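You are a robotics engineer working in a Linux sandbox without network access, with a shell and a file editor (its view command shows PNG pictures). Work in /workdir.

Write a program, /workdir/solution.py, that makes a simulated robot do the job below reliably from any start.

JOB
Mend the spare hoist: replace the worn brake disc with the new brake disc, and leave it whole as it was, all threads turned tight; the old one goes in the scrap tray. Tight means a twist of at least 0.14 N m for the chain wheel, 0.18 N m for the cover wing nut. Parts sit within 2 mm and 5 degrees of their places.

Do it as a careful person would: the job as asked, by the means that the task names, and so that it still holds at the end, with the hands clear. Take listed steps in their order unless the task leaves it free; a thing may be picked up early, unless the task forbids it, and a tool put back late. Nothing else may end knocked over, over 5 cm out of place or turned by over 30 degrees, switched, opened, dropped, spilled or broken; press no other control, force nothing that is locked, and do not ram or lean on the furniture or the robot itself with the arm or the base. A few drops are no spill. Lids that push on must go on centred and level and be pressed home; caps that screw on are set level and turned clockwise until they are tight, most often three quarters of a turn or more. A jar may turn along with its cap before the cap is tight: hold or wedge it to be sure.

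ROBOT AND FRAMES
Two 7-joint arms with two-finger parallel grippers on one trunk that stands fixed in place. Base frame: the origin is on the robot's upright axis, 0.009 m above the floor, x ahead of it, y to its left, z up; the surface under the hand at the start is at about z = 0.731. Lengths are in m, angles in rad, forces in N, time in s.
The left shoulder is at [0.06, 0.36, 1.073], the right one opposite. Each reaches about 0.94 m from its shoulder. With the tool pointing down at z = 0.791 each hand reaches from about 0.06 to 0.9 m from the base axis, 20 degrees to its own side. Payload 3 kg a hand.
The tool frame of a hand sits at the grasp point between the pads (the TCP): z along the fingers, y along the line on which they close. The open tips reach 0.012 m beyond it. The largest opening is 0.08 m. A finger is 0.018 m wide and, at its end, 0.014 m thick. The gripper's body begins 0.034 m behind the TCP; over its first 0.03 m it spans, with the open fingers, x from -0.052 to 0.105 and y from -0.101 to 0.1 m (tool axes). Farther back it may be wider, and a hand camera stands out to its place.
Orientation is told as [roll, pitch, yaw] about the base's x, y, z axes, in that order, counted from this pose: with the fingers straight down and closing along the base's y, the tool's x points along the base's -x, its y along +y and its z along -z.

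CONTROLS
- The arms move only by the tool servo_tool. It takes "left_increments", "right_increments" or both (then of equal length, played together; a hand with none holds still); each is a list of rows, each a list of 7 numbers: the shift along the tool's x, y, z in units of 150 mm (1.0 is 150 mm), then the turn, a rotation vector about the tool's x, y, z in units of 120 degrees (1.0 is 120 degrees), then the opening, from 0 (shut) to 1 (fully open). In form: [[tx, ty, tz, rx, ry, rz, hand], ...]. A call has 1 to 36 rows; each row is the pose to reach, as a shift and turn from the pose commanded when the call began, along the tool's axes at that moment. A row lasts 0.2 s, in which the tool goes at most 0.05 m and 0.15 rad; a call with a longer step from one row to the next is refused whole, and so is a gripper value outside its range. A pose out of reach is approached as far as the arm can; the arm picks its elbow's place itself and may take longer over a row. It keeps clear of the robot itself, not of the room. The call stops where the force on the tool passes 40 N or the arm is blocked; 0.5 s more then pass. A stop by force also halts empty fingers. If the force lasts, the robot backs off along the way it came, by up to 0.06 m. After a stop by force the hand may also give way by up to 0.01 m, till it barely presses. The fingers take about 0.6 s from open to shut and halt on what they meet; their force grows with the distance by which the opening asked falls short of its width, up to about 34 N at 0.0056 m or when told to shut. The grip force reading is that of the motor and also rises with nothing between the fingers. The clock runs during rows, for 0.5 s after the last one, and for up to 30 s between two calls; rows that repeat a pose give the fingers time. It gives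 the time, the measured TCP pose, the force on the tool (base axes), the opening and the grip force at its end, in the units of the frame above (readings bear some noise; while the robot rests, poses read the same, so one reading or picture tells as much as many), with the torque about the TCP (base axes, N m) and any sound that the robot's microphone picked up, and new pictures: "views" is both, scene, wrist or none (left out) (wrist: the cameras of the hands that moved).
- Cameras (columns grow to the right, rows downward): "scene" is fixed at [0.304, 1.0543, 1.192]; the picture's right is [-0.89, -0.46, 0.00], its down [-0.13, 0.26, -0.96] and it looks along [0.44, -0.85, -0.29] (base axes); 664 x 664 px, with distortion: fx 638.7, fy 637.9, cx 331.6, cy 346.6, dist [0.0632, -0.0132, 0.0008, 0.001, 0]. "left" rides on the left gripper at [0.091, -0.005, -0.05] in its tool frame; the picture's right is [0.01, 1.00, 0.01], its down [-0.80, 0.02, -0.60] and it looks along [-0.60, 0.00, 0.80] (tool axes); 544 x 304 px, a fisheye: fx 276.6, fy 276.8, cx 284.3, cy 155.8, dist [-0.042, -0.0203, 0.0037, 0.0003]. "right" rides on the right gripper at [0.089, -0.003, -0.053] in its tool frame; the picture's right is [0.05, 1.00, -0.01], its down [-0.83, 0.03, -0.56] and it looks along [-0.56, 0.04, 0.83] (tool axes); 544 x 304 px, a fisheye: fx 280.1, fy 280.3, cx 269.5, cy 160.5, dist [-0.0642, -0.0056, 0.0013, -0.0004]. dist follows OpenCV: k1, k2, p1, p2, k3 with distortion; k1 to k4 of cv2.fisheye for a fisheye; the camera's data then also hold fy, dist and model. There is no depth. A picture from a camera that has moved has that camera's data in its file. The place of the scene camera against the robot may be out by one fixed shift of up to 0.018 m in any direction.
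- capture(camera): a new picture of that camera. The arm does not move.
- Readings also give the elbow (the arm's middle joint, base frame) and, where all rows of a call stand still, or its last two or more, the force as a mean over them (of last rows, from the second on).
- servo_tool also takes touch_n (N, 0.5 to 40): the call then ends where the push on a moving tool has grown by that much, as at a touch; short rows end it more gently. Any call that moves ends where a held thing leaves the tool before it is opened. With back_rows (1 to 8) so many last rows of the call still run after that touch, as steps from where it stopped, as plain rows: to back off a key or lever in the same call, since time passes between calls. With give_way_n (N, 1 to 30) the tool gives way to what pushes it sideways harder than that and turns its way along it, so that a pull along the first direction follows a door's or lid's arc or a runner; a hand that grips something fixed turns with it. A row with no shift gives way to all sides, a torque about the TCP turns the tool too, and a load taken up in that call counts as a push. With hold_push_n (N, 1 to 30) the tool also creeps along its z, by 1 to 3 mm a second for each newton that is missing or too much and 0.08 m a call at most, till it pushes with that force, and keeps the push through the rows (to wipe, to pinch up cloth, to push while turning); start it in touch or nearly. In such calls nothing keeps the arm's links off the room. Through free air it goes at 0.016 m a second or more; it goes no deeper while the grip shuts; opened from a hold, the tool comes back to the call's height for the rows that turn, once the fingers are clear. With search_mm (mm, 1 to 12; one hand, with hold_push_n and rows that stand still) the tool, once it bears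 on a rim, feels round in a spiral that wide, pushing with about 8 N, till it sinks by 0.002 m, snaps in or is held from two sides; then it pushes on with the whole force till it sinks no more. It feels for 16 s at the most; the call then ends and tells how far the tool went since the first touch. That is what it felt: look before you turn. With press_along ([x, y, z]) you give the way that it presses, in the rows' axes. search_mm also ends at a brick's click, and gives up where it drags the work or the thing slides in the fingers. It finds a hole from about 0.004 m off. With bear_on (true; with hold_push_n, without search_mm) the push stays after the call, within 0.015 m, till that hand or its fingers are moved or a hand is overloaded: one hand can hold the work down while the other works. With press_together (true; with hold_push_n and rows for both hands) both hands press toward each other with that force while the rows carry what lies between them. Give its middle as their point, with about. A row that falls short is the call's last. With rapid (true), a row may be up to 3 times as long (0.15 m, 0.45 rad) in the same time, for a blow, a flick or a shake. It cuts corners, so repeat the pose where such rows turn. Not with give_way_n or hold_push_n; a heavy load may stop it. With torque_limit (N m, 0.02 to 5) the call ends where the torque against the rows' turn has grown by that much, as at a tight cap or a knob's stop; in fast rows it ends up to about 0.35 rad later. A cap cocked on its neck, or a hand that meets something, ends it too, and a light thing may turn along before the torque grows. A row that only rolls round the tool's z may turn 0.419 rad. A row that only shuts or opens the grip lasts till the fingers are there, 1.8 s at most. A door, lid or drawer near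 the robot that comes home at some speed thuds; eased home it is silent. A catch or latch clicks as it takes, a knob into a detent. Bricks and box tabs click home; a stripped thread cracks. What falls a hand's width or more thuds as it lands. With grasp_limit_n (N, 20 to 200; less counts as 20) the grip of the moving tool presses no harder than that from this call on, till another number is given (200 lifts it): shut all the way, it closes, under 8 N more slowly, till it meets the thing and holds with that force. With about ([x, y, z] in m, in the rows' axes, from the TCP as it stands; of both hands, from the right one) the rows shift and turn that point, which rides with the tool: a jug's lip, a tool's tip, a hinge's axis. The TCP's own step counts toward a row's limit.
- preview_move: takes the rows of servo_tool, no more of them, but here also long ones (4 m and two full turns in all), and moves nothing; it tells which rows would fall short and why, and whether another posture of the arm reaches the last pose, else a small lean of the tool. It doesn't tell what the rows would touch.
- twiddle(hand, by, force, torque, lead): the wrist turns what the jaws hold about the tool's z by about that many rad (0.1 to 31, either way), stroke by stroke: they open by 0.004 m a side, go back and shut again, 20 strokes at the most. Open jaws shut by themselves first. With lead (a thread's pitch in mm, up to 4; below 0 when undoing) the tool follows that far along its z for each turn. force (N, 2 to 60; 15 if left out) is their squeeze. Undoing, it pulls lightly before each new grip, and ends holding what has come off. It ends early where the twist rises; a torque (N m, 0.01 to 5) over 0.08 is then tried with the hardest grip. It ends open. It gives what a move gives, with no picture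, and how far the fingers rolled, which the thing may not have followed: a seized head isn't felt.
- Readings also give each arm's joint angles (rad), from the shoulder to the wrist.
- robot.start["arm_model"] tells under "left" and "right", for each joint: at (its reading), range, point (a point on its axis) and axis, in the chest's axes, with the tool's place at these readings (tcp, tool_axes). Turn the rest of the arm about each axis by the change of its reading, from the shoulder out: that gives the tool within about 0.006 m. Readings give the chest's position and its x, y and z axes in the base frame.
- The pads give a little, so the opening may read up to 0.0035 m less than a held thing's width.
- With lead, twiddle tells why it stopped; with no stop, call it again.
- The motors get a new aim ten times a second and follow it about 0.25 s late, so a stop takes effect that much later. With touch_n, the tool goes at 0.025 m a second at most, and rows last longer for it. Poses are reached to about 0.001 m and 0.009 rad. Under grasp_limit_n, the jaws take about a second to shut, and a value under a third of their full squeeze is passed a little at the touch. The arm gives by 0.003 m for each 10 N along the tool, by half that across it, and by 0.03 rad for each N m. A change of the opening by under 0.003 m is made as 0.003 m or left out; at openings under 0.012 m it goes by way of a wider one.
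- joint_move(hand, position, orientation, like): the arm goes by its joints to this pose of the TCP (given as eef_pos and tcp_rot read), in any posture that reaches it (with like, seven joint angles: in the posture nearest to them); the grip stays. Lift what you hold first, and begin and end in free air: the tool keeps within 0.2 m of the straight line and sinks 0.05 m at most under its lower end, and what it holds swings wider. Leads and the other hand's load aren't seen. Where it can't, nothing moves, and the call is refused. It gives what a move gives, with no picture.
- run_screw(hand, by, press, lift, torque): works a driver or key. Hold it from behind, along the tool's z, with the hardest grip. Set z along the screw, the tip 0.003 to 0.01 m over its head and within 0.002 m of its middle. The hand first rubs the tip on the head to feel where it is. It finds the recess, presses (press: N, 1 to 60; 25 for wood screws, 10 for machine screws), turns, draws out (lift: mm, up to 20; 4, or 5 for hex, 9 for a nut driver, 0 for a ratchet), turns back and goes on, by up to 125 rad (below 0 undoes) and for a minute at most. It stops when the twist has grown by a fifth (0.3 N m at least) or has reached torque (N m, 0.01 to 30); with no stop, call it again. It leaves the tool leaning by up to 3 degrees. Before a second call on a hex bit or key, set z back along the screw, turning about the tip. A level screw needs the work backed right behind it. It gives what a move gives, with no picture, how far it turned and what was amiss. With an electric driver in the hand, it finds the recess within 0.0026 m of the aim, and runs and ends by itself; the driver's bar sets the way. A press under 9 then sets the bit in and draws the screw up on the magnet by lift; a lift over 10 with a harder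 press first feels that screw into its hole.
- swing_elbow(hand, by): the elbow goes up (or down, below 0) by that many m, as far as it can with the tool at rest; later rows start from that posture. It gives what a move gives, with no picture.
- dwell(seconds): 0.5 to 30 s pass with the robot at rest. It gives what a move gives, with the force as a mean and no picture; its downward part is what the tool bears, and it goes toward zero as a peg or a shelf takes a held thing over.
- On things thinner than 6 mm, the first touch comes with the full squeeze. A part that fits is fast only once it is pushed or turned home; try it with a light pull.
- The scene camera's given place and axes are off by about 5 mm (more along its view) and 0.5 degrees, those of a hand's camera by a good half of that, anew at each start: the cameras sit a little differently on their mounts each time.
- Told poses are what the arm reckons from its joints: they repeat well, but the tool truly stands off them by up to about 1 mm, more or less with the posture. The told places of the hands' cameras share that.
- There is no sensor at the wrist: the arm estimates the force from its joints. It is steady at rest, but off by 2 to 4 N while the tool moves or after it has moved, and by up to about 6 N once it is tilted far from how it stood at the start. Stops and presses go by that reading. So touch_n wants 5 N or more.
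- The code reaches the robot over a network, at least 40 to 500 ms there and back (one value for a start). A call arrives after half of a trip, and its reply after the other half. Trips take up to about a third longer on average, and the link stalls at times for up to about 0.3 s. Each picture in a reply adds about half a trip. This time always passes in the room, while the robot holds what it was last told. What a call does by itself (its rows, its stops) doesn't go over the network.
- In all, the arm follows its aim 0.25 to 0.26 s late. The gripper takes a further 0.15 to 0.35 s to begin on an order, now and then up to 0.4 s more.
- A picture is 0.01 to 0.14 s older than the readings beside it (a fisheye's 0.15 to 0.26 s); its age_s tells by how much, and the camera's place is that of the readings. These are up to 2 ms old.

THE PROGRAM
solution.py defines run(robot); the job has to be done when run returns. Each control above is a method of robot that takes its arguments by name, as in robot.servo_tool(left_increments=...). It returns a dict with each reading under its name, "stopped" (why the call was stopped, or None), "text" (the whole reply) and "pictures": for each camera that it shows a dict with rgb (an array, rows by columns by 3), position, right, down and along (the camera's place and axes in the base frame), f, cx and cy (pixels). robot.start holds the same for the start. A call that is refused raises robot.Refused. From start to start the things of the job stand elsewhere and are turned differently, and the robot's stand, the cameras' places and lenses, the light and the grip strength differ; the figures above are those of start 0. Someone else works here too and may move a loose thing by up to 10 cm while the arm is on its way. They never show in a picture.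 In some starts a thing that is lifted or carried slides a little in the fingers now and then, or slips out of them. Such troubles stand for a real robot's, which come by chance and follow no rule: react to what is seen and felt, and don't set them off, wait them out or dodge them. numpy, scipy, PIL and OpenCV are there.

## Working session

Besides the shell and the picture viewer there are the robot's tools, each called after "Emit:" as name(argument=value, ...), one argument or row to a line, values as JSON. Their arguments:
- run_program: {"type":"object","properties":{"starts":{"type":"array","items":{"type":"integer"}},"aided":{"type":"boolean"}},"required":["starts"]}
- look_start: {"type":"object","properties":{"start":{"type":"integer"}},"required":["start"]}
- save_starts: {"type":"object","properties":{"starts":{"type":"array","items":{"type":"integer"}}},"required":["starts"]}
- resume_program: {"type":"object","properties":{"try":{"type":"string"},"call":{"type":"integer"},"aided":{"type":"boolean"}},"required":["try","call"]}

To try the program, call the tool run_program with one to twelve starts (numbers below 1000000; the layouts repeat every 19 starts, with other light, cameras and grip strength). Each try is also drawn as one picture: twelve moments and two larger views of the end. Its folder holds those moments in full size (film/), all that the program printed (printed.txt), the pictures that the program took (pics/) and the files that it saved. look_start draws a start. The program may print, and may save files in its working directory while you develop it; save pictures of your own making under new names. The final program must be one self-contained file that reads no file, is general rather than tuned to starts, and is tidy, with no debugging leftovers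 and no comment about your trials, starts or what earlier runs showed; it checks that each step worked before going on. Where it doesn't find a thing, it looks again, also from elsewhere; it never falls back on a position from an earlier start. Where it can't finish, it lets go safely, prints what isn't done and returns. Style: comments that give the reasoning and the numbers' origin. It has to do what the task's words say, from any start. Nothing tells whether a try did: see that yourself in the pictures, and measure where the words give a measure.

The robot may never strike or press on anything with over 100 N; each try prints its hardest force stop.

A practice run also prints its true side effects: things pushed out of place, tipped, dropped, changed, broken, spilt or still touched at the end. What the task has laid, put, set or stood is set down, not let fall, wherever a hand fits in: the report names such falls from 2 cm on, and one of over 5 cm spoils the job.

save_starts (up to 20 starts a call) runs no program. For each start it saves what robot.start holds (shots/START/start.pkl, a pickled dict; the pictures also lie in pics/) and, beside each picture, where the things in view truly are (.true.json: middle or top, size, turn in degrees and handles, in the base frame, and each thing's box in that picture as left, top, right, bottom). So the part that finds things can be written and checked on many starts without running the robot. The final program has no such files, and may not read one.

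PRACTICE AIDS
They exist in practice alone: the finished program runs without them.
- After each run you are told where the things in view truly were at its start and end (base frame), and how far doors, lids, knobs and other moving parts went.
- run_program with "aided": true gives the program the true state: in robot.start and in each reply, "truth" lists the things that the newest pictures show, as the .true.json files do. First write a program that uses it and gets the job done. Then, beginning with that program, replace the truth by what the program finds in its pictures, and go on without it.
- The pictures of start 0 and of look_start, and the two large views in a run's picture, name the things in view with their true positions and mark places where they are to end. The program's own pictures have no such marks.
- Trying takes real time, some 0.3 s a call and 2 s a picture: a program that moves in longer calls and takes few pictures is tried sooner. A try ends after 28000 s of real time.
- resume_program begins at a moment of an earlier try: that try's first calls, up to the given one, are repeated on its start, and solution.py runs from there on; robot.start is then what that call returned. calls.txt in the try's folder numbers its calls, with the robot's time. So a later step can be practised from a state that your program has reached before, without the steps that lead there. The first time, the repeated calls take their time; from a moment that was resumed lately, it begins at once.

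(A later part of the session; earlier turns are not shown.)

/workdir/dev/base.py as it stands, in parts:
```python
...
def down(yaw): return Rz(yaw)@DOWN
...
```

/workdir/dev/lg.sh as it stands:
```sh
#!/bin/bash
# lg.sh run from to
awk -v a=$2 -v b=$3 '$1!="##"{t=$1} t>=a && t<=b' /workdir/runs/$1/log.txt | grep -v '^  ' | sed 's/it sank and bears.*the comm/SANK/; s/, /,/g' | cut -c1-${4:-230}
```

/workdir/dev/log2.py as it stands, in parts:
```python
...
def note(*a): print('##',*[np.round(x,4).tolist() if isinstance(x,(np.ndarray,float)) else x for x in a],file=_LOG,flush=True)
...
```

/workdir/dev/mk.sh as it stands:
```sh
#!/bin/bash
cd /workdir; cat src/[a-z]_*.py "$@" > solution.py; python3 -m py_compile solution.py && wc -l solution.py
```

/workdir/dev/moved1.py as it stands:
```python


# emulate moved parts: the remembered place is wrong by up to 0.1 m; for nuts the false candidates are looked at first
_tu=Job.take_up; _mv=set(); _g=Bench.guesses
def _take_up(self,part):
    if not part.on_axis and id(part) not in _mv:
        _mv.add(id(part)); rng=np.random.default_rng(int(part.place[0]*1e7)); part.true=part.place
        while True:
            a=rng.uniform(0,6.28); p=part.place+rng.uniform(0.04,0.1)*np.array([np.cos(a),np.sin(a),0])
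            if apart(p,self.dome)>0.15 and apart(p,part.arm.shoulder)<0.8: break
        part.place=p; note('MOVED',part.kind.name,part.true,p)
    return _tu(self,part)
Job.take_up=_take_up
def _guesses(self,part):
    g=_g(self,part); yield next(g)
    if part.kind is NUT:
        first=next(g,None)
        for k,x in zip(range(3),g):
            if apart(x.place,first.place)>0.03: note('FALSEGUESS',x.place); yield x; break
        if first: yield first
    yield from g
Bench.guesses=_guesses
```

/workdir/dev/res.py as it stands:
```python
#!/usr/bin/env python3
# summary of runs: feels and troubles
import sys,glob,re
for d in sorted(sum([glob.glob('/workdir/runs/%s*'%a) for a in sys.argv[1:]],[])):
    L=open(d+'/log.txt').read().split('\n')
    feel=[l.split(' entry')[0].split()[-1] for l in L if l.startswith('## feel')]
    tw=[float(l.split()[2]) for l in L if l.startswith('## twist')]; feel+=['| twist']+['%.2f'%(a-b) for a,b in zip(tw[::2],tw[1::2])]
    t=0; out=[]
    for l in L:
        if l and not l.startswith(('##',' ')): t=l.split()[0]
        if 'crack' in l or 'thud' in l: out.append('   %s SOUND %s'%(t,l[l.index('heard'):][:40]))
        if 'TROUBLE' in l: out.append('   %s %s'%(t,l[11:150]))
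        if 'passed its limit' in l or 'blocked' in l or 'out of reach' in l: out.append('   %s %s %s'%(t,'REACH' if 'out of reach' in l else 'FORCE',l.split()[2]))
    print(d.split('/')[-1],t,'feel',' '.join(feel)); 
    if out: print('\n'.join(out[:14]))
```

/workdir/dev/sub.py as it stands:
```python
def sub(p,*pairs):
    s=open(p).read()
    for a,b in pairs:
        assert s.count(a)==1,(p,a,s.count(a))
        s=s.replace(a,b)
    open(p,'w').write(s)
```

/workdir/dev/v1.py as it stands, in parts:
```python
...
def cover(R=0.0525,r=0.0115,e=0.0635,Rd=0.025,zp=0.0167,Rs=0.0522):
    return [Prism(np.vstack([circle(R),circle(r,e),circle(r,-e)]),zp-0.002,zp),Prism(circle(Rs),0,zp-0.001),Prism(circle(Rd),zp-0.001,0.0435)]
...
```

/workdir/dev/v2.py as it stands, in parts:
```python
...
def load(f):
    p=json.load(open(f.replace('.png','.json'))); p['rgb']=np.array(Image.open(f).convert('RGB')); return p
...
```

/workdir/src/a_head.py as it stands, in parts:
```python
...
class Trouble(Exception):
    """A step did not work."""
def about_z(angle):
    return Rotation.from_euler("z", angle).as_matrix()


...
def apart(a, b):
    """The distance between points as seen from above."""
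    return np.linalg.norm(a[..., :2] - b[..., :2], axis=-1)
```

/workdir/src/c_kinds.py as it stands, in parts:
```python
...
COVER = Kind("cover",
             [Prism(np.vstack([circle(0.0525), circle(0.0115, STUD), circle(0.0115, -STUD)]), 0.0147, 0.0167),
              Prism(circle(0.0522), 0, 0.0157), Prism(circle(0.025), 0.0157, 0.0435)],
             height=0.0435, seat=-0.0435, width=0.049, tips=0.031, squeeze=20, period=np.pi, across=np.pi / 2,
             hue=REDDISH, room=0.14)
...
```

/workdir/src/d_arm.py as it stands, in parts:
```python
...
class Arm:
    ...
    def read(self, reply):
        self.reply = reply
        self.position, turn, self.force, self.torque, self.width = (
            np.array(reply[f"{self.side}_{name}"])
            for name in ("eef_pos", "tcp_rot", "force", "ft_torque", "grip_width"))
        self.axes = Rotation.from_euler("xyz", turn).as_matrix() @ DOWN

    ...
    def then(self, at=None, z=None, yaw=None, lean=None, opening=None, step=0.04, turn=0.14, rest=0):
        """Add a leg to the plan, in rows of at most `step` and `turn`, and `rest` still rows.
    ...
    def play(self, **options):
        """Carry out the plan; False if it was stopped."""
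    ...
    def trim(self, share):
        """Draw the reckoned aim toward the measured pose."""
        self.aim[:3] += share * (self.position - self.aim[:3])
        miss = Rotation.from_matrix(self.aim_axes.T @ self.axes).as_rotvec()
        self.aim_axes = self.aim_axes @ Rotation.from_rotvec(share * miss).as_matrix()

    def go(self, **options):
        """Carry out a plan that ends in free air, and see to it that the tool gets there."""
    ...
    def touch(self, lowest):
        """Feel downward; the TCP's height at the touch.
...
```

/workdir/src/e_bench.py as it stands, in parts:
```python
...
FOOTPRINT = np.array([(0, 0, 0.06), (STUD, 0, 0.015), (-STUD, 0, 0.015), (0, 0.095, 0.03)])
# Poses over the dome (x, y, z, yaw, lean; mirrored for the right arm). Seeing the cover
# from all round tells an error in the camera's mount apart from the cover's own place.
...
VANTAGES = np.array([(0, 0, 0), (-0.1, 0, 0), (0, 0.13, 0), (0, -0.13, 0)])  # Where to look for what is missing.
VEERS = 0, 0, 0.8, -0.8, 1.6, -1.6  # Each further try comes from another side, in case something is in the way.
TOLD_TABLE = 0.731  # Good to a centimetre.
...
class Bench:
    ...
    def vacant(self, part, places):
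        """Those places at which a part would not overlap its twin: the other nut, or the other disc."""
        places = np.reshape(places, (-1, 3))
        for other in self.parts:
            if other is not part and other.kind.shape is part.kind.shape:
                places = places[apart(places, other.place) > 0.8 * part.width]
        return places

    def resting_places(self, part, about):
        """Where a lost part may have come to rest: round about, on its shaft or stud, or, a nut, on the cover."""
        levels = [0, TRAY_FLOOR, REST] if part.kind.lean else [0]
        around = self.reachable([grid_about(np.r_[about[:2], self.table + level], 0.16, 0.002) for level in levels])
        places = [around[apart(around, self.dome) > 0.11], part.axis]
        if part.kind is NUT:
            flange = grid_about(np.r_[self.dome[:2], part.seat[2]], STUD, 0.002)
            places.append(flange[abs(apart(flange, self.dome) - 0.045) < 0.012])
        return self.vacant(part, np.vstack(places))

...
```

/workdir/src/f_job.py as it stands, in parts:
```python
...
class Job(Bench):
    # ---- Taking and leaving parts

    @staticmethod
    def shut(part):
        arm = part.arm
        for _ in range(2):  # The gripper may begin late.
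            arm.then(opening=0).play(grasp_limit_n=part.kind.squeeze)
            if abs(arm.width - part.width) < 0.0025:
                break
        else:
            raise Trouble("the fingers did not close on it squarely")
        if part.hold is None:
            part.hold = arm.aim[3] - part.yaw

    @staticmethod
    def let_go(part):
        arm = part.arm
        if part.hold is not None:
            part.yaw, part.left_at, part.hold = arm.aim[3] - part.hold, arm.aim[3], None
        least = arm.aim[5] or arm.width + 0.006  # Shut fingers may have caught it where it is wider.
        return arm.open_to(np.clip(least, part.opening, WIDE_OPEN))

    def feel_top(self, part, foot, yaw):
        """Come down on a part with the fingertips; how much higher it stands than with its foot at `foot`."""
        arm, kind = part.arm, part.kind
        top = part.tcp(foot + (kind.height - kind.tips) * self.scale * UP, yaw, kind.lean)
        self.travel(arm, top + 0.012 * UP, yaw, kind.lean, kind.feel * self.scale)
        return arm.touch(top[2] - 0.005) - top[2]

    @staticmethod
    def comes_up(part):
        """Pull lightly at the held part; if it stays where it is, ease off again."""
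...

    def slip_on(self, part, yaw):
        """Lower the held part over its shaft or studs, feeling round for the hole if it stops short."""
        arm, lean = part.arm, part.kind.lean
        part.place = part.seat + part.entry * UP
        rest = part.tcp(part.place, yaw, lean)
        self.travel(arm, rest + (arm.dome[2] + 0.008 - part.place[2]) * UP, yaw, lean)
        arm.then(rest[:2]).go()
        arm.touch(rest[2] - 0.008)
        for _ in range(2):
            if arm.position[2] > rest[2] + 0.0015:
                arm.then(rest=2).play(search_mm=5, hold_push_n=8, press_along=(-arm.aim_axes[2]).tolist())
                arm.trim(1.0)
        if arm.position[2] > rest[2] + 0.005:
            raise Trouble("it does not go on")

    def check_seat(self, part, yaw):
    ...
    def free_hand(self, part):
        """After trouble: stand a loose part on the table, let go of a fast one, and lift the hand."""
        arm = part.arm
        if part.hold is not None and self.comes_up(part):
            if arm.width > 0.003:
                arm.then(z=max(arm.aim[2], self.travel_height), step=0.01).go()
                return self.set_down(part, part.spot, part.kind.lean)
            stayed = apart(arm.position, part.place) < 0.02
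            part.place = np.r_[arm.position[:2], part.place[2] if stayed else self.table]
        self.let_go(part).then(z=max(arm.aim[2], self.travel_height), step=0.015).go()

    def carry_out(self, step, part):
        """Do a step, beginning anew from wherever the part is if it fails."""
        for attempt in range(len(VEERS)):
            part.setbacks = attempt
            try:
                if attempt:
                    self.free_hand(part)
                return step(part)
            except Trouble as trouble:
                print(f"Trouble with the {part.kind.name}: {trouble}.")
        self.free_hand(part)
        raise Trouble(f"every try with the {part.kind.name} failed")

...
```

```bash
cd /workdir && for f in runs/03[0-9]_*/log.txt runs/04*/log.txt; do grep -H "went:" $f | grep -E "slip_on" | awk '{split($1,a,"/"); w=""; for(i=1;i<=NF;i++) if($i ~ /^w=/) w=$i; s=substr($0,index($0,"went:"),45); print a[2], $3, w, s}'; done | cut -c1-130
```

```text
032_start0 press_on/slip_on w=0.0213/33 went: [-0.001, 0.0023, -0.0084]'] [('cap', 0.
032_start0 screw_on/start_thread/slip_on w=0.0149/34 went: [0.0034, 0.0017, -0.0046]'] [('nut', 0.
032_start0 screw_on/start_thread/slip_on w=0.0149/34 went: [-0.0008, -0.0003, -0.0041]'] [('nut', 
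032_start12 lay_on/slip_on w=0.0498/44 went: [0.0031, -0.0007, -0.0051]'] [('new', 0
032_start12 screw_on/start_thread/slip_on w=0.0353/44 went: [-0.0021, -0.0008, -0.0229]'] [('wheel'
032_start12 press_on/slip_on w=0.0208/44 went: [-0.0003, 0.0001, -0.0065]'] [('cap', 0
032_start12 press_on/slip_on w=0.0208/44 went: [-0.0009, 0.0004, 0.0004]'] [('cap', 0.
032_start12 screw_on/start_thread/slip_on w=0.0147/44 went: [-0.0008, 0.0003, -0.0055]'] [('nut', 0
032_start13 press_on/slip_on w=0.0215/36 went: [-0.0007, 0.0006, 0.0003]'] [('cap', 0.
032_start13 press_on/slip_on w=0.0215/36 went: [0.0004, 0.0001, 0.0002]'] [('cap', 0.6
032_start14 screw_on/start_thread/slip_on w=0.016/38 went: [-0.0001, 0.0, 0.0]'] [('nut', 0.72, 0.
032_start16 press_on/slip_on w=0.0208/32 went: [-0.0006, 0.0003, 0.0002]'] [('cap', 0.
032_start16 press_on/slip_on w=0.0208/32 went: [-0.0006, 0.0003, 0.0002]'] 
032_start16 screw_on/start_thread/slip_on w=0.0146/32 went: [-0.0005, -0.0003, -0.0055]'] [('nut', 
032_start17 screw_on/start_thread/slip_on w=0.0365/36 went: [-0.002, -0.0008, -0.0234]'] [('wheel',
032_start17 press_on/slip_on w=0.0216/37 went: [-0.0007, 0.0004, 0.0]'] [('cap', 0.724
032_start17 press_on/slip_on w=0.0216/37 went: [-0.0004, 0.0002, 0.0001]'] [('cap', 0.
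032_start17 screw_on/start_thread/slip_on w=0.0146/37 went: [0.0, 0.0002, -0.0055]'] [('nut', 0.732
032_start18 lay_on/slip_on w=0.051/36 went: [-0.0023, 0.0009, -0.0052]'] [('new', 0
033_start10 press_on/slip_on w=0.0224/38 went: [-0.0008, 0.0023, -0.009]'] [('cap', 0.
033_start15 press_on/slip_on w=0.0223/38 went: [-0.0007, -0.0007, 0.0003]'] [('cap', 0
033_start15 press_on/slip_on w=0.0223/38 went: [-0.0006, -0.0002, 0.0002]'] 
033_start15 screw_on/start_thread/slip_on w=0.0156/38 went: [-0.0025, -0.0011, -0.0059]'] [('nut', 
033_start17 screw_on/start_thread/slip_on w=0.0364/37 went: [-0.0018, -0.0005, -0.0234]'] [('wheel'
033_start17 screw_on/start_thread/slip_on w=0.0153/37 went: [-0.0027, 0.0003, -0.0056]'] [('nut', 0
033_start2 screw_on/start_thread/slip_on w=0.0151/30 went: [-0.002, -0.0009, -0.0067]'] [('nut', 0
033_start2 screw_on/start_thread/slip_on w=0.0148/30 went: [-0.0001, -0.0001, -0.0001]'] [('nut', 
033_start5 screw_on/start_thread/slip_on w=0.0148/34 went: [-0.0017, 0.0009, -0.0051]'] [('nut', 0
034_start109 press_on/slip_on w=0.0224/39 went: [-0.0008, 0.0003, 0.0002]'] 
034_start109 press_on/slip_on w=0.0224/39 went: [-0.0004, 0.0001, 0.0001]'] 
034_start114 screw_on/start_thread/slip_on w=0.0346/42 went: [-0.0015, -0.0013, -0.0228]'] 
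034_start114 press_on/slip_on w=0.0213/42 went: [-0.0009, -0.0001, 0.0002]'] 
034_start114 press_on/slip_on w=0.0213/42 went: [-0.0003, 0.0002, 0.0001]'] 
034_start115 screw_on/start_thread/slip_on w=0.034/38 went: [-0.0021, -0.0012, -0.0226]'] 
034_start115 press_on/slip_on w=0.0207/39 went: [-0.0009, 0.003, -0.0082]'] 
034_start115 press_on/slip_on w=0.0207/38 went: [-0.0006, -0.0001, 0.0]'] 
034_start117 lay_on/slip_on w=0.0496/38 went: [-0.0035, 0.001, -0.0052]'] 
034_start117 press_on/slip_on w=0.0209/38 went: [-0.0007, -0.0001, 0.0002]'] 
034_start117 press_on/slip_on w=0.0209/38 went: [-0.0006, 0.0, 0.0002]'] 
034_start118 screw_on/start_thread/slip_on w=0.0148/33 went: [-0.0022, 0.0003, -0.0056]'] 
034_start119 press_on/slip_on w=0.0211/36 went: [-0.0009, -0.002, -0.0084]'] 
034_start119 screw_on/start_thread/slip_on w=0.0147/36 went: [-0.0004, 0.0001, -0.0042]'] 
034_start120 press_on/slip_on w=0.0224/34 went: [-0.0008, -0.0005, 0.0003]'] 
034_start120 press_on/slip_on w=0.0224/34 went: [0.0004, 0.0003, 0.0001]'] 
034_start121 lay_on/slip_on w=0.0501/32 went: [-0.0026, 0.0012, -0.0054]'] 
034_start122 press_on/slip_on w=0.021/35 went: [-0.0008, 0.0003, 0.0002]'] 
034_start122 press_on/slip_on w=0.021/34 went: [-0.0006, 0.0004, 0.0001]'] 
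034_start122 screw_on/start_thread/slip_on w=0.0148/35 went: [-0.0003, 0.0006, -0.0054]'] 
034_start123 press_on/slip_on w=0.0208/40 went: [-0.0005, 0.0023, -0.0084]'] 
034_start123 press_on/slip_on w=0.0208/40 went: [-0.0009, 0.0003, 0.0001]'] 
034_start123 screw_on/start_thread/slip_on w=0.0148/40 went: [0.0001, 0.0, 0.0]'] 
034_start127 screw_on/start_thread/slip_on w=0.035/39 went: [-0.0026, -0.0002, -0.023]'] 
034_start127 press_on/slip_on w=0.0214/39 went: [-0.0008, 0.0004, 0.0002]'] 
034_start127 press_on/slip_on w=0.0214/39 went: [-0.0004, 0.0004, 0.0003]'] 
034_start127 screw_on/start_thread/slip_on w=0.015/39 went: [-0.0005, 0.0003, -0.0061]'] 
036_start124 screw_on/start_thread/slip_on w=0.0367/35 went: [-0.0019, -0.0007, -0.0233]'] 
036_start124 press_on/slip_on w=0.0226/35 went: [-0.0008, 0.0004, 0.0001]'] 
036_start124 screw_on/start_thread/slip_on w=0.016/35 went: [-0.0009, 0.0005, -0.0046]'] 
036_start125 screw_on/start_thread/slip_on w=0.0346/37 went: [0.0015, -0.0005, -0.0221]'] 
036_start125 press_on/slip_on w=0.0212/36 went: [-0.0008, -0.0006, 0.0002]'] 
036_start125 press_on/slip_on w=0.0212/37 went: [0.0004, 0.0001, 0.0002]'] 
036_start128 lay_on/slip_on w=0.0528/30 went: [0.0, -0.0003, -0.0008]'] 
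036_start128 screw_on/start_thread/slip_on w=0.0377/34 went: [0.0001, 0.0, -0.0003]'] 
036_start129 press_on/slip_on w=0.0228/30 went: [-0.0008, -0.0006, 0.0002]'] 
036_start130 screw_on/start_thread/slip_on w=0.0145/37 went: [-0.0005, 0.0, -0.0057]'] 
036_start132 lay_on/slip_on w=0.0513/33 went: [-0.0036, -0.0007, -0.0053]'] 
036_start132 press_on/slip_on w=0.0216/33 went: [-0.0005, 0.0003, 0.0003]'] 
036_start132 press_on/slip_on w=0.0216/33 went: [0.0008, 0.0001, 0.0001]'] 
036_start134 press_on/slip_on w=0.0208/38 went: [-0.0004, 0.0002, -0.0059]'] 
036_start134 press_on/slip_on w=0.0208/38 went: [-0.001, 0.0008, -0.0001]'] 
036_start135 press_on/slip_on w=0.0209/37 went: [-0.0008, 0.0003, 0.0002]'] 
036_start135 press_on/slip_on w=0.0209/36 went: [-0.0007, 0.0003, 0.0002]'] 
036_start136 lay_on/slip_on w=0.0496/39 went: [-0.0029, 0.0001, -0.0052]'] 
036_start136 screw_on/start_thread/slip_on w=0.0146/40 went: [0.0, 0.0, -0.0001]'] 
037_start14 screw_on/start_thread/slip_on w=0.0378/38 went: [-0.0017, -0.0008, -0.0217]'] [('wheel'
038_start9 press_on/slip_on w=0.0211/34 went: [-0.003, 0.0074, -0.0021]'] [('cap', 0.
038_start9 press_on/slip_on w=0.0211/34 went: [-0.0052, 0.0009, -0.0081]'] [('cap', 0
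039_start137 screw_on/start_thread/slip_on w=0.0346/38 went: [-0.0013, -0.0008, -0.0233]'] 
039_start137 screw_on/start_thread/slip_on w=0.015/37 went: [0.0, -0.0002, -0.0055]'] 
039_start138 press_on/slip_on w=0.0211/33 went: [-0.0012, -0.0012, -0.0083]'] 
039_start138 screw_on/start_thread/slip_on w=0.0148/33 went: [-0.0005, 0.0001, -0.0046]'] 
039_start139 lay_on/slip_on w=0.053/36 went: [-0.0011, 0.0006, -0.0039]'] 
039_start139 screw_on/start_thread/slip_on w=0.0365/36 went: [0.0016, -0.0009, -0.0208]'] 
039_start139 press_on/slip_on w=0.0226/36 went: [-0.0008, -0.0004, 0.0002]'] 
039_start141 press_on/slip_on w=0.0211/34 went: [-0.0003, 0.0002, -0.0063]'] 
039_start141 lay_on/slip_on w=0.0475/20 went: [0.005, -0.002, -0.0018]'] 
039_start141 lay_on/slip_on w=0.0472/18 went: [0.0038, 0.0044, -0.0064]'] 
039_start142 screw_on/start_thread/slip_on w=0.0345/31 went: [-0.0026, -0.001, -0.0232]'] 
039_start142 press_on/slip_on w=0.0211/31 went: [-0.0007, 0.0001, 0.0002]'] 
039_start142 screw_on/start_thread/slip_on w=0.0148/31 went: [-0.0018, 0.0009, -0.0064]'] 
039_start146 lay_on/slip_on w=0.0512/33 went: [-0.0007, 0.0002, -0.0015]'] 
039_start147 press_on/slip_on w=0.0225/34 went: [-0.0013, 0.0015, -0.009]'] 
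042_start133 screw_on/start_thread/slip_on w=0.0345/34 went: [-0.0021, -0.0007, -0.0228]'] [('wheel'
042_start138 press_on/slip_on w=0.0215/33 went: [-0.0005, -0.0004, -0.0072]'] [('cap', 
042_start141 press_on/slip_on w=0.0211/34 went: [-0.0008, 0.0002, 0.0003]'] [('cap', 0.
042_start144 press_on/slip_on w=0.0211/34 went: [-0.0006, -0.0024, -0.0086]'] [('cap', 
042_start145 lay_on/slip_on w=0.0472/19 went: [-0.0077, 0.0003, -0.0054]'] [('cover',
042_start145 lay_on/slip_on w=0.0474/20 went: [-0.0016, -0.0024, -0.0042]'] [('cover'
042_start145 lay_on/slip_on w=0.0472/19 went: [-0.0071, -0.0024, -0.0103]'] [('cover'
042_start145 lay_on/slip_on w=0.0476/20 went: [-0.0015, -0.0012, -0.0023]'] [('cover'
```

```bash
cd /workdir && dev/lg.sh 042_start138 1200 1300 250 | cut -d' ' -f1-4,6,8,10- | grep -v '^## \(look\|fit\)' | cut -c1-200
```

```text
1201 R lay_on/_take_up/take_up/creep p=[0.4873,0.1666,0.783] F=[-0.8,0.7,-0.3] w=0.0729/0   
1202 R lay_on/_take_up/take_up/shut p=[0.4873,0.1665,0.783] F=[-1.3,0.2,0.6] w=0.0474/15   
1206 R lay_on/_take_up/take_up p=[0.4867,0.1667,0.9562] F=[-0.4,2.2,-2.8] w=0.0474/20   [('cover',0.487,0.167,0.915,-96.0,0)]
1207 R lay_on/_take_up/take_up/shut p=[0.4869,0.1667,0.9562] F=[-0.3,2.2,-2.8] w=0.0474/20   
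1209 R lay_on/slip_on/travel p=[0.6194,0.0432,0.9575] F=[-1.3,0.8,-0.8] w=0.0244/0 the held thing left the tool; the commanded pose is now the  ['heard: thud'] [('cover',0.578,0.087,0.742,-99.0
## TROUBLE lay_on/slip_on/travel/take_stop it out the hand
1210 R free_hand/comes_up p=[0.6194,0.0433,0.9642] F=[0.1,2.0,-1.5] w=0.0/3   
1211 R free_hand/let_go/open_to p=[0.6194,0.0433,0.9642] F=[0.0,2.0,-1.5] w=0.0618/0   
1212 R free_hand p=[0.6194,0.0433,0.9642] F=[0.0,2.0,-1.6] w=0.0618/0   
1216 R _take_up/take_up/limber_up/travel p=[0.6152,-0.3605,1.1001] F=[0.5,1.8,-2.3] w=0.0618/0   
1217 R take_up/limber_up/travel/creep p=[0.6152,-0.3591,1.1003] F=[0.4,0.8,-1.6] w=0.0618/0   
1219 R _take_up/take_up/limber_up/unwind p=[0.4495,-0.36,1.1505] F=[-0.4,3.0,-0.6] w=0.0618/0   
1222 R locate/<genexpr>/look_closely/travel p=[0.6213,0.0427,0.956] F=[0.1,1.5,-2.2] w=0.0795/0   
1223 R locate/<genexpr>/look_closely/travel p=[0.6193,0.0434,0.9566] F=[0.0,1.4,-1.8] w=0.0795/0   
1229 R <genexpr>/look_closely/travel/creep p=[0.6192,0.0431,0.8436] F=[-0.2,2.1,-1.0] w=0.0795/0   
1230 R locate/<genexpr>/look_closely/look p=[0.6192,0.0431,0.8437] F=[-0.1,2.1,-1.0] w=0.0795/0   
## match cover 1 [0.5944,0.0593,0.7403]
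1232 R _guesses/guesses/look_round/travel p=[0.6392,0.0432,0.9563] F=[-0.1,0.2,-1.5] w=0.0474/0   
1234 R guesses/look_round/travel/creep p=[0.6395,0.0439,0.9571] F=[-0.1,0.5,-1.0] w=0.0126/0   
1235 R _guesses/guesses/look_round/look p=[0.6395,0.044,0.9571] F=[0.6,1.3,-1.8] w=0.0/0   
1237 R _guesses/guesses/look_round/travel p=[0.5642,0.0866,0.9568] F=[0.4,0.7,-1.2] w=0.0/0   [('cap',0.747,-0.075,0.879,-79.0,0)]
1238 R guesses/look_round/travel/creep p=[0.5642,0.0865,0.9566] F=[0.3,0.8,-1.2] w=0.0/0   
1240 R _guesses/guesses/look_round/look p=[0.5642,0.0865,0.9566] F=[0.4,0.7,-1.2] w=0.0/0   
1242 R _guesses/guesses/look_round/travel p=[0.5649,-0.0004,0.9563] F=[0.8,1.8,-1.4] w=0.0/0   
1243 R guesses/look_round/travel/creep p=[0.5649,-0.0002,0.9563] F=[0.7,1.8,-1.5] w=0.0/0   
1244 R _guesses/guesses/look_round/look p=[0.5649,-0.0002,0.9563] F=[0.8,1.7,-1.4] w=0.0/0   
## match cover 3 [0.5774,0.0853,0.7403]
1247 R locate/<genexpr>/look_closely/travel p=[0.5769,0.0857,0.9569] F=[-0.9,1.2,-0.7] w=0.0799/0   
1252 R <genexpr>/look_closely/travel/creep p=[0.5776,0.0856,0.8428] F=[0.9,1.6,1.6] w=0.0799/0   
1254 R locate/<genexpr>/look_closely/look p=[0.5776,0.0856,0.8429] F=[0.4,1.8,1.6] w=0.0799/0   
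## match cover 1 [0.5774,0.0863,0.7403]
1256 R _take_up/take_up/travel/creep p=[0.5768,0.0869,0.8131] F=[1.4,0.6,-0.3] w=0.074/0   
1259 R lay_on/_take_up/take_up/creep p=[0.5766,0.0868,0.7836] F=[1.5,0.1,1.2] w=0.074/0   
1260 R lay_on/_take_up/take_up/shut p=[0.5768,0.0863,0.7835] F=[1.2,0.8,0.0] w=0.0559/0   
1261 R lay_on/_take_up/take_up/shut p=[0.5764,0.0867,0.7835] F=[0.5,1.6,-0.2] w=0.0474/20   
1264 R lay_on/_take_up/take_up p=[0.5763,0.0867,0.9564] F=[-0.3,1.5,-1.5] w=0.0414/0 the held thing left the tool; the commanded pose is now the  ['heard: thud'] [('cover',0.581,0.034,0.74,-1
## TROUBLE lay_on/_take_up/take_up/take_stop it out the hand
1266 R free_hand/comes_up p=[0.5763,0.0867,0.9628] F=[1.5,1.8,-1.6] w=0.0067/0   [('cover',0.583,0.031,0.742,-129.0,0)]
1267 R free_hand p=[0.5763,0.0868,0.9628] F=[1.5,1.9,-1.6] w=0.0/2   
1269 R free_hand/set_down/travel p=[0.4863,0.1656,0.9565] F=[-0.2,0.8,0.0] w=0.0/2   
1276 R free_hand/set_down/travel/creep p=[0.4868,0.165,0.8085] F=[1.0,2.4,0.0] w=0.0/2   
1283 R free_hand/set_down/touch p=[0.4866,0.1656,0.7651] F=[0.2,1.9,1.3] w=0.0/2   
1284 R free_hand/set_down/touch p=[0.4868,0.1654,0.7643] F=[-0.8,1.2,0.5] w=0.0/3   
## TROUBLE free_hand/set_down/touch the hand nothing it
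1285 R free_hand/comes_up p=[0.4867,0.1654,0.7706] F=[0.3,1.5,-1.1] w=0.0/2   
1287 R free_hand/let_go/open_to p=[0.4867,0.1654,0.7706] F=[0.2,1.5,-1.2] w=0.0622/0   
1290 R free_hand p=[0.4866,0.165,0.9566] F=[-0.3,1.7,-3.5] w=0.0622/0   
1294 R _take_up/take_up/limber_up/travel p=[0.6139,-0.3608,1.0985] F=[-0.6,1.2,-1.3] w=0.0622/0   [('tray',0.795,-0.31,0.742,-94.0,0)]
1295 R _take_up/take_up/limber_up/travel p=[0.6151,-0.3605,1.0999] F=[-1.0,1.5,-0.1] w=0.0622/0   
1296 R take_up/limber_up/travel/creep p=[0.6146,-0.3594,1.1] F=[-0.1,1.2,-0.7] w=0.0622/0   
1298 R _take_up/take_up/limber_up/unwind p=[0.4496,-0.3598,1.15] F=[1.0,0.9,-0.1] w=0.0622/0   
```

```bash
cd /workdir && cat dev/sub.py && python3 - <<'E'
exec(open('dev/sub.py').read())
sub('src/f_job.py',
('''        arm.touch(rest[2] - 0.008)
        for _ in range(2):
            if arm.position[2] > rest[2] + 0.0015:
                arm.then(rest=2).play(search_mm=5, hold_push_n=8, press_along=(-arm.aim_axes[2]).tolist())
                arm.trim(1.0)
        if arm.position[2] > rest[2] + 0.005:
            raise Trouble("it does not go on")
''','''        arm.touch(rest[2] - 0.008)
        if not (self.find_studs if part.kind is COVER else self.find_hole)(arm, rest[2]):
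            raise Trouble("it does not go on")
'''),
('''    def slip_on(self, part, yaw):
        """Lower the held part over its shaft or studs, feeling round for the hole if it stops short."""
''','''    @staticmethod
    def find_hole(arm, height):
        """If a part has stopped with the TCP above this height, feel round till it sinks; whether it is down."""
        for _ in range(2):
            if arm.position[2] > height + 0.0015:
                arm.then(rest=2).play(search_mm=5, hold_push_n=8, press_along=(-arm.aim_axes[2]).tolist())
                arm.trim(1.0)
        return arm.position[2] < height + 0.005

    @staticmethod
    def find_studs(arm, height):
        """The same for the cover. It may have turned in the grip, and then stands on the studs, 0.016 m too high."""
        for yaw in arm.aim[3] + 0.02 * np.outer(range(1, 7), (1, -1)).ravel():
            if arm.position[2] > height + 0.01:
                arm.then(z=arm.position[2] + 0.005).then(yaw=yaw).go()
                arm.touch(height - 0.008)
        return arm.position[2] < height + 0.01

    def slip_on(self, part, yaw):
        """Lower the held part over its shaft or studs."""
'''),
('''        if part.hold is not None and self.comes_up(part):
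            if arm.width > 0.003:
''','''        if part.hold is not None and self.comes_up(part):
            arm.then(rest=5).play()  # Fingers that have lost their hold take a while to meet.
            if arm.width > 0.003:
'''),
('''        for attempt in range(len(VEERS)):
''','''        for attempt in range(len(VEERS)):
'''))
sub('src/e_bench.py',
('VEERS = 0, 0, 0.8, -0.8, 1.6, -1.6  # Each further try comes from another side, in case something is in the way.',
 'VEERS = (0, 0, 0.8, -0.8, 1.6, -1.6) * 2  # Further tries come from other sides, in case something is in the way.'),
('''        """Those places at which a part would not overlap its twin: the other nut, or the other disc."""
        places = np.reshape(places, (-1, 3))
''','''        """Those places that hold nothing like a part: no screw of the base plate, nor the other nut or disc."""
        places = np.reshape(places, (-1, 3))
        from_foot = (places - np.r_[self.dome[:2], self.table]) @ about_z(self.stud_yaw)
        places = places[(abs(from_foot) > self.scale * BASE_PLATE + 0.015).any(1)]
'''),
('''        places = [around[apart(around, self.dome) > 0.11], part.axis]
''','''        places = [around, part.axis]
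'''),
('''# Poses over the dome (x''','''BASE_PLATE = np.array([0.097, 0.078, 0.012])  # One of its upper corners, from the hoist's foot.
# Poses over the dome (x'''))
E
grep -n "BASE_PLATE" src/*.py; python3 - <<'E'
import json,glob,numpy as np
for f in sorted(glob.glob('/workdir/shots/*/pics/*scene.true.json')):
    d=json.load(open(f)); t=d['things'] if isinstance(d,dict) else d
    g=lambda n:[o for o in t if o['name']==n]
    if g('hoist cover') and g('new brake disc'):
        c=g('hoist cover')[0]; n=g('new brake disc')[0]; a=np.radians(c['yaw'])
        v=np.array(n['centre'][:2])-c['centre'][:2]
        print(f.split('/')[3], np.round([v@[np.cos(a),np.sin(a)],v@[-np.sin(a),np.cos(a)]],3),end='; ')
E
```

```text
def sub(p,*pairs):
    s=open(p).read()
    for a,b in pairs:
        assert s.count(a)==1,(p,a,s.count(a))
        s=s.replace(a,b)
    open(p,'w').write(s)
src/e_bench.py:11:BASE_PLATE = np.array([0.097, 0.078, 0.012])  # One of its upper corners, from the hoist's foot.
src/e_bench.py:280:        places = places[(abs(from_foot) > self.scale * BASE_PLATE + 0.015).any(1)]
0 [-0.253  0.011]; 1 [-0.186 -0.158]; 10 [-0.219 -0.056]; 11 [-0.254 -0.053]; 12 [-0.167 -0.157]; 13 [-0.164 -0.084]; 14 [-0.152  0.052]; 15 [-0.25  -0.127]; 16 [-0.199 -0.142]; 17 [-0.229 -0.027]; 18 [-0.242 -0.012]; 19 [-0.252  0.011]; 2 [-0.164  0.033]; 20 [-0.186 -0.158]; 25 [-0.227 -0.123]; 3 [-0.182 -0.037]; 38 [-0.252  0.011]; 4 [-0.224 -0.117]; 44 [-0.227 -0.123]; 5 [-0.266  0.074]; 6 [-0.227 -0.123]; 7 [-0.202 -0.133]; 8 [-0.181 -0.155]; 9 [-0.135 -0.123]; 
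```

```bash
cd /workdir && cat > dev/turned1.py <<'E'


# emulate a cover that has turned in the grip
_so=Job.slip_on
def _slip_on(self,part,yaw):
    if part.kind is COVER:
        rng=np.random.default_rng(int(part.seat[0]*1e7)); d=rng.choice([-1,1])*rng.uniform(0.02,0.09); note('TURNED',float(d)); yaw+=d
    return _so(self,part,yaw)
Job.slip_on=_slip_on
E
dev/mk.sh dev/log2.py dev/moved1.py dev/turned1.py; awk 'length>120' src/*.py
```

```text
1203 solution.py
```

Emit:
run_program(
  starts=[133,147,145,138,141,130],
  aided=true,
)

```text
start 133: the program ran to its end; ended at 1981 s after 868 calls; force stops 0; side effects: none; picture: runs/043_start133/film.png
truly, at the start (base frame, m): bronze backing ring middle [0.732, 0.133, 0.819], turned -85.0 degrees; ratchet middle [0.732, 0.133, 0.826], turned -85.0 degrees; new brake disc middle [0.721, 0.386, 0.75], turned 64.0 degrees; hoist cover middle [0.732, 0.133, 0.868], turned -85.0 degrees; chain wheel middle [0.732, 0.133, 0.853], turned -85.0 degrees; cover wing nut middle [0.726, 0.195, 0.873], turned 176.0 degrees; cover wing nut middle [0.738, 0.071, 0.872], turned -91.0 degrees; worn brake disc middle [0.732, 0.133, 0.833], turned -85.0 degrees; hoist scrap top [0.646, -0.1, 0.735], turned -69.0 degrees; scrap tray middle [0.646, -0.1, 0.745], turned -69.0 degrees
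truly, at the end (base frame, m): bronze backing ring middle [0.732, 0.133, 0.819], turned -85.0 degrees; ratchet middle [0.732, 0.133, 0.826], turned -84.0 degrees; new brake disc middle [0.732, 0.133, 0.833], turned 35.0 degrees; hoist cover middle [0.732, 0.133, 0.868], turned -85.0 degrees; chain wheel middle [0.732, 0.133, 0.853], turned 68.0 degrees; cover wing nut middle [0.726, 0.195, 0.871], turned 39.0 degrees; cover wing nut middle [0.738, 0.071, 0.871], turned 26.0 degrees; worn brake disc middle [0.646, -0.099, 0.738], turned -96.0 degrees; hoist scrap top [0.646, -0.1, 0.735], turned -69.0 degrees
The hoist is mended.

start 147: the program ran to its end; ended at 3542 s after 1273 calls; force stops 0; side effects: none; picture: runs/043_start147/film.png
truly, at the start (base frame, m): bronze backing ring middle [0.728, 0.089, 0.839], turned -96.0 degrees; ratchet middle [0.728, 0.089, 0.847], turned -97.0 degrees; new brake disc middle [0.798, 0.233, 0.767], turned -127.0 degrees; hoist cover middle [0.728, 0.089, 0.891], turned -96.0 degrees; chain wheel middle [0.728, 0.089, 0.875], turned -96.0 degrees; cover wing nut middle [0.735, 0.154, 0.895], turned -132.0 degrees; cover wing nut middle [0.72, 0.023, 0.897], turned -37.0 degrees; worn brake disc middle [0.728, 0.089, 0.854], turned -97.0 degrees; hoist scrap top [0.757, -0.297, 0.751], turned -143.0 degrees
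truly, at the end (base frame, m): bronze backing ring middle [0.728, 0.089, 0.839], turned -96.0 degrees; ratchet middle [0.728, 0.089, 0.847], turned -97.0 degrees; new brake disc middle [0.798, 0.233, 0.767], turned -127.0 degrees; hoist cover middle [0.728, 0.089, 0.891], turned -96.0 degrees; chain wheel middle [0.728, 0.089, 0.875], turned -96.0 degrees; cover wing nut middle [0.538, -0.022, 0.757], turned -159.0 degrees; cover wing nut middle [0.586, -0.059, 0.754], turned 133.0 degrees; worn brake disc middle [0.728, 0.089, 0.854], turned -97.0 degrees; hoist scrap top [0.757, -0.297, 0.751], turned -143.0 degrees
Trouble with the wing nut: it slipped out of the left hand.
Trouble with the wing nut: the wing nut is not to be seen.
Trouble with the wing nut: the fingers did not close on it squarely.
Trouble with the wing nut: the wing nut is not to be seen.
Trouble with the wing nut: the wing nut is not to be seen.
Trouble with the wing nut: the wing nut is not to be seen.
Trouble with the wing nut: the wing nut is not to be seen.
Trouble with the wing nut: the wing nut is not to be seen.
Trouble with the wing nut: the wing nut is not to be seen.
Trouble with the wing nut: the wing nut is not to be seen.
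Trouble with the wing nut: the wing nut is not to be seen.
Trouble with the wing nut: the wing nut is not to be seen.
Stopped: every try with the wing nut failed. Not done: put aside the wing nut, put aside the cover, put aside the shaft cap, put aside the chain wheel, scrap the worn disc, lay on the new disc, screw on the chain wheel, press on the shaft cap, lay on the cover, screw on the wing nut, screw on the wing nut.

start 145: the program ran to its end; ended at 1877 s after 826 calls; force stops 1, the hardest at 40 N; side effects: none; picture: runs/043_start145/film.png
truly, at the start (base frame, m): bronze backing ring middle [0.764, 0.063, 0.833], turned -96.0 degrees; ratchet middle [0.764, 0.063, 0.84], turned -96.0 degrees; new brake disc middle [0.625, 0.246, 0.765], turned 81.0 degrees; hoist cover middle [0.764, 0.063, 0.881], turned -96.0 degrees; chain wheel middle [0.764, 0.063, 0.866], turned -96.0 degrees; cover wing nut middle [0.771, 0.124, 0.884], turned -96.0 degrees; cover wing nut middle [0.758, 0.002, 0.884], turned -96.0 degrees; hoist scrap top [0.642, -0.199, 0.75], turned -147.0 degrees; scrap tray middle [0.642, -0.199, 0.76], turned -147.0 degrees; disc rest middle [0.627, 0.247, 0.754], turned -111.0 degrees
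truly, at the end (base frame, m): bronze backing ring middle [0.764, 0.063, 0.833], turned -96.0 degrees; ratchet middle [0.765, 0.063, 0.84], turned -94.0 degrees; hoist cover middle [0.764, 0.063, 0.881], turned -96.0 degrees; chain wheel middle [0.764, 0.063, 0.866], turned 78.0 degrees; cover wing nut middle [0.771, 0.124, 0.884], turned -85.0 degrees; cover wing nut middle [0.758, 0.002, 0.884], turned -150.0 degrees; worn brake disc middle [0.64, -0.198, 0.753], turned -105.0 degrees; hoist scrap top [0.642, -0.199, 0.75], turned -147.0 degrees
The hoist is mended.

start 138: the program ran to its end; ended at 1911 s after 859 calls; force stops 0; side effects: none; picture: runs/043_start138/film.png
truly, at the start (base frame, m): bronze backing ring middle [0.747, -0.075, 0.829], turned -96.0 degrees; ratchet middle [0.747, -0.075, 0.836], turned -96.0 degrees; new brake disc middle [0.848, 0.182, 0.76], turned 49.0 degrees; hoist cover middle [0.747, -0.075, 0.877], turned -96.0 degrees; chain wheel middle [0.747, -0.075, 0.862], turned -96.0 degrees; cover wing nut middle [0.753, -0.013, 0.88], turned -96.0 degrees; cover wing nut middle [0.74, -0.136, 0.88], turned -96.0 degrees; worn brake disc middle [0.747, -0.075, 0.843], turned -96.0 degrees; hoist scrap top [0.795, -0.31, 0.746], turned -94.0 degrees; disc rest middle [0.849, 0.18, 0.75], turned -106.0 degrees
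truly, at the end (base frame, m): bronze backing ring middle [0.747, -0.075, 0.829], turned -96.0 degrees; ratchet middle [0.747, -0.075, 0.836], turned -96.0 degrees; new brake disc middle [0.747, -0.075, 0.843], turned 38.0 degrees; hoist cover middle [0.746, -0.075, 0.877], turned -96.0 degrees; chain wheel middle [0.747, -0.075, 0.862], turned 24.0 degrees; cover wing nut middle [0.753, -0.013, 0.88], turned -79.0 degrees; cover wing nut middle [0.74, -0.136, 0.88], turned -65.0 degrees; worn brake disc middle [0.796, -0.309, 0.749], turned -123.0 degrees; hoist scrap top [0.795, -0.31, 0.746], turned -94.0 degrees
The hoist is mended.

start 141: the program ran to its end; ended at 1920 s after 879 calls; force stops 0; side effects: none; picture: runs/043_start141/film.png
truly, at the start (base frame, m): bronze backing ring middle [0.704, 0.124, 0.821], turned -88.0 degrees; ratchet middle [0.704, 0.124, 0.828], turned -88.0 degrees; new brake disc middle [0.543, 0.3, 0.753], turned 75.0 degrees; hoist cover middle [0.704, 0.124, 0.869], turned -88.0 degrees; chain wheel middle [0.704, 0.124, 0.855], turned -88.0 degrees; cover wing nut middle [0.702, 0.186, 0.873], turned -88.0 degrees; cover wing nut middle [0.706, 0.062, 0.873], turned -88.0 degrees; worn brake disc middle [0.704, 0.124, 0.835], turned -88.0 degrees; hoist scrap top [0.588, -0.172, 0.737], turned -87.0 degrees; disc rest middle [0.542, 0.298, 0.742], turned -84.0 degrees; scrap tray middle [0.588, -0.172, 0.746], turned -87.0 degrees
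truly, at the end (base frame, m): bronze backing ring middle [0.704, 0.124, 0.821], turned -88.0 degrees; ratchet middle [0.704, 0.124, 0.828], turned -88.0 degrees; new brake disc middle [0.704, 0.124, 0.835], turned 48.0 degrees; hoist cover middle [0.705, 0.124, 0.869], turned -89.0 degrees; chain wheel middle [0.704, 0.124, 0.855], turned 42.0 degrees; cover wing nut middle [0.702, 0.186, 0.873], turned -86.0 degrees; cover wing nut middle [0.706, 0.062, 0.873], turned -97.0 degrees; worn brake disc middle [0.587, -0.171, 0.74], turned -100.0 degrees; hoist scrap top [0.588, -0.172, 0.737], turned -87.0 degrees; disc rest middle [0.542, 0.298, 0.742], turned -84.0 degrees
The hoist is mended.

start 130: the program ran to its end; ended at 1780 s after 787 calls; force stops 0; side effects: none; picture: runs/043_start130/film.png
truly, at the start (base frame, m): bronze backing ring middle [0.657, 0.061, 0.821], turned -86.0 degrees; ratchet middle [0.657, 0.061, 0.828], turned -86.0 degrees; new brake disc middle [0.501, 0.25, 0.755], turned 105.0 degrees; hoist cover middle [0.657, 0.061, 0.869], turned -86.0 degrees; chain wheel middle [0.657, 0.061, 0.855], turned -86.0 degrees; cover wing nut middle [0.653, 0.122, 0.874], turned 49.0 degrees; cover wing nut middle [0.66, 0.0, 0.872], turned -86.0 degrees; worn brake disc middle [0.657, 0.061, 0.835], turned -86.0 degrees; hoist scrap top [0.753, -0.321, 0.739], turned -85.0 degrees; disc rest middle [0.501, 0.254, 0.744], turned -83.0 degrees; hoist leaflet middle [0.916, 0.369, 0.874], turned -74.0 degrees
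truly, at the end (base frame, m): bronze backing ring middle [0.657, 0.061, 0.821], turned -86.0 degrees; ratchet middle [0.657, 0.061, 0.828], turned -86.0 degrees; new brake disc middle [0.657, 0.061, 0.835], turned 91.0 degrees; hoist cover middle [0.657, 0.061, 0.869], turned -87.0 degrees; chain wheel middle [0.657, 0.061, 0.855], turned 15.0 degrees; cover wing nut middle [0.653, 0.122, 0.872], turned -122.0 degrees; cover wing nut middle [0.66, 0.0, 0.872], turned 9.0 degrees; worn brake disc middle [0.754, -0.319, 0.742], turned -116.0 degrees; hoist scrap top [0.753, -0.32, 0.739], turned -85.0 degrees; disc rest middle [0.501, 0.254, 0.744], turned -83.0 degrees
The hoist is mended.
```

```bash
cd /workdir && python3 dev/res.py 043 | cut -c1-150 | head -40; grep -h "TURNED" runs/043*/log.txt; grep -c find_studs/touch runs/043*/log.txt; grep -n "'nut'" runs/043_start147/log.txt | tail -6 | sed 's/p=.*j=//' | cut -c1-260
```

```text
043_start130 1780 feel 0.0 0.2 -0.3 0.1 1.0 -0.3 -0.1 -0.4 -0.1 | twist 0.47 0.47 0.73 0.21 0.46 0.70
043_start133 1981 feel -0.1 0.1 0.0 -0.2 1.2 -0.1 0.0 -0.3 -0.5 | twist 0.21 0.62 0.48 0.60 0.47 0.52 0.62
043_start138 1911 feel -0.1 0.7 0.9 0.3 1.2 0.0 0.1 -0.1 0.2 | twist 0.59 0.27 0.41 0.79 0.16 0.62
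043_start141 1920 feel 0.2 -0.1 -0.2 -0.1 0.8 0.1 -0.1 -0.2 -0.1 | twist 0.08 0.13 0.09 0.43 0.39 0.82 0.46 0.52 0.74
043_start145 1877 feel -0.1 0.3 -0.1 -0.2 1.1 -0.3 0.0 -0.3 -0.4 | twist 0.52 0.44 0.80 0.42 0.41 0.77
   872 FORCE lay_on/check_seat/feel_top/touch
043_start147 3542 feel | twist
   451 SOUND heard: thud'] [('nut', 0.588, -0.065, 0.
   451 put_aside/set_down/travel/take_stop it slipped out of the left hand
   788 put_aside/_take_up/take_up/locate the wing nut is not to be seen
   865 put_aside/_take_up/take_up/shut the fingers did not close on it squarely
   1110 put_aside/_take_up/take_up/locate the wing nut is not to be seen
   1459 put_aside/_take_up/take_up/locate the wing nut is not to be seen
   1815 put_aside/_take_up/take_up/locate the wing nut is not to be seen
   2061 put_aside/_take_up/take_up/locate the wing nut is not to be seen
   2296 put_aside/_take_up/take_up/locate the wing nut is not to be seen
   2526 put_aside/_take_up/take_up/locate the wing nut is not to be seen
   2943 put_aside/_take_up/take_up/locate the wing nut is not to be seen
   3275 put_aside/_take_up/take_up/locate the wing nut is not to be seen
   3527 put_aside/_take_up/take_up/locate the wing nut is not to be seen
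   3532  every try with the wing nut failed
## TURNED -0.0411
## TURNED -0.0741
## TURNED 0.0564
## TURNED 0.0559
## TURNED -0.0747
runs/043_start130/log.txt:2
runs/043_start133/log.txt:10
runs/043_start138/log.txt:12
runs/043_start141/log.txt:10
runs/043_start145/log.txt:14
runs/043_start147/log.txt:0
484:445 L _take_up/take_up/unscrew/comes_up [0.5, -0.1, 0.1, 1.0, 0.8]   [('nut', 0.72, 0.023, 0.896, -160.0, 0)]
485:448 L put_aside/_take_up/take_up [0.5, -0.1, 0.1, 1.2, 0.8]   [('nut', 0.72, 0.024, 0.956, -160.0, 0)]
487:451 L put_aside/set_down/travel [0.8, -0.0, 0.0, 1.0, 1.1] the held thing left the tool; the commanded pose is now the  ['heard: thud'] [('nut', 0.588, -0.065, 0.741, 146.0, 124)]
663:864 L put_aside/_take_up/take_up/shut [0.0, 0.8, -0.9, 0.9, -2.7]   [('nut', 0.586, -0.064, 0.74, 140.0, 89)]
666:866 L free_hand/comes_up [0.0, 0.8, -0.9, 0.9, -2.7]   [('nut', 0.585, -0.064, 0.741, 140.0, 89)]
667:868 L free_hand/let_go/open_to [0.0, 0.8, -0.9, 0.9, -2.7]   [('nut', 0.586, -0.059, 0.741, 133.0, 124)]
```

```bash
cd /workdir && cat dev/slips.py; python3 dev/slips.py 0 | cut -c1-200; cat dev/drop2.py; ls runs | wc -l
```

```text
import glob,re,sys,numpy as np
for d in sorted(sum([glob.glob('/workdir/runs/%s*'%a) for a in sys.argv[1:]],[])):
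    t=open(d+'/log.txt').read(); m=re.search(r'## survey (\S+) (\S+) (\S+) (\[.*?\])',t)
    if not m: continue
    dome=np.array(eval(m[4])); L=t.split('\n')
    for i,l in enumerate(L):
        if 'left the tool' in l:
            p=np.array(eval(re.search(r'p=(\[.*?\])',l)[1])); f=[x for x in L[i:i+80] if x.startswith('## fit')]
            print(d.split('/')[-1],l.split()[2],(p-dome).round(3),f and (f[0].split('[')[0][7:],(np.array(eval('['+f[0].split('[')[1])[:3])-dome).round(3).tolist()))

# emulated drops near the hoist, with awkward yaw
_sd=Job.set_down; _dropped=set()
def _set_down(self,part,place,lean):
    if id(part) in _dropped: return _sd(self,part,place,lean)
    _dropped.add(id(part)); arm=part.arm; k=self.parts.index(part)
    off=[(-0.115,0.0),(-0.13,0.03*arm.sign),(-0.165,0.12*arm.sign),(-0.115,0),(-0.145,0),(-0.135,-0.09)][k]
    yaw=arm.aim[3] if k>1 else nearest(np.pi/2+0.3*k,arm.middle_yaw,np.pi)
    arm.then(self.dome[:2]+off,yaw=yaw).go()
    arm.open_to(part.opening+0.005).open_to(0); arm.then(rest=3).play()
    raise Trouble("EMULATED DROP")
Job.set_down=_set_down
134Traceback (most recent call last):
  File "/workdir/dev/slips.py", line 3, in <module>
    t=open(d+'/log.txt').read(); m=re.search(r'## survey (\S+) (\S+) (\S+) (\[.*?\])',t)
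      ~~~~^^^^^^^^^^^^^^
FileNotFoundError: [Errno 2] No such file or directory: '/workdir/runs/002_start0/log.txt'
```

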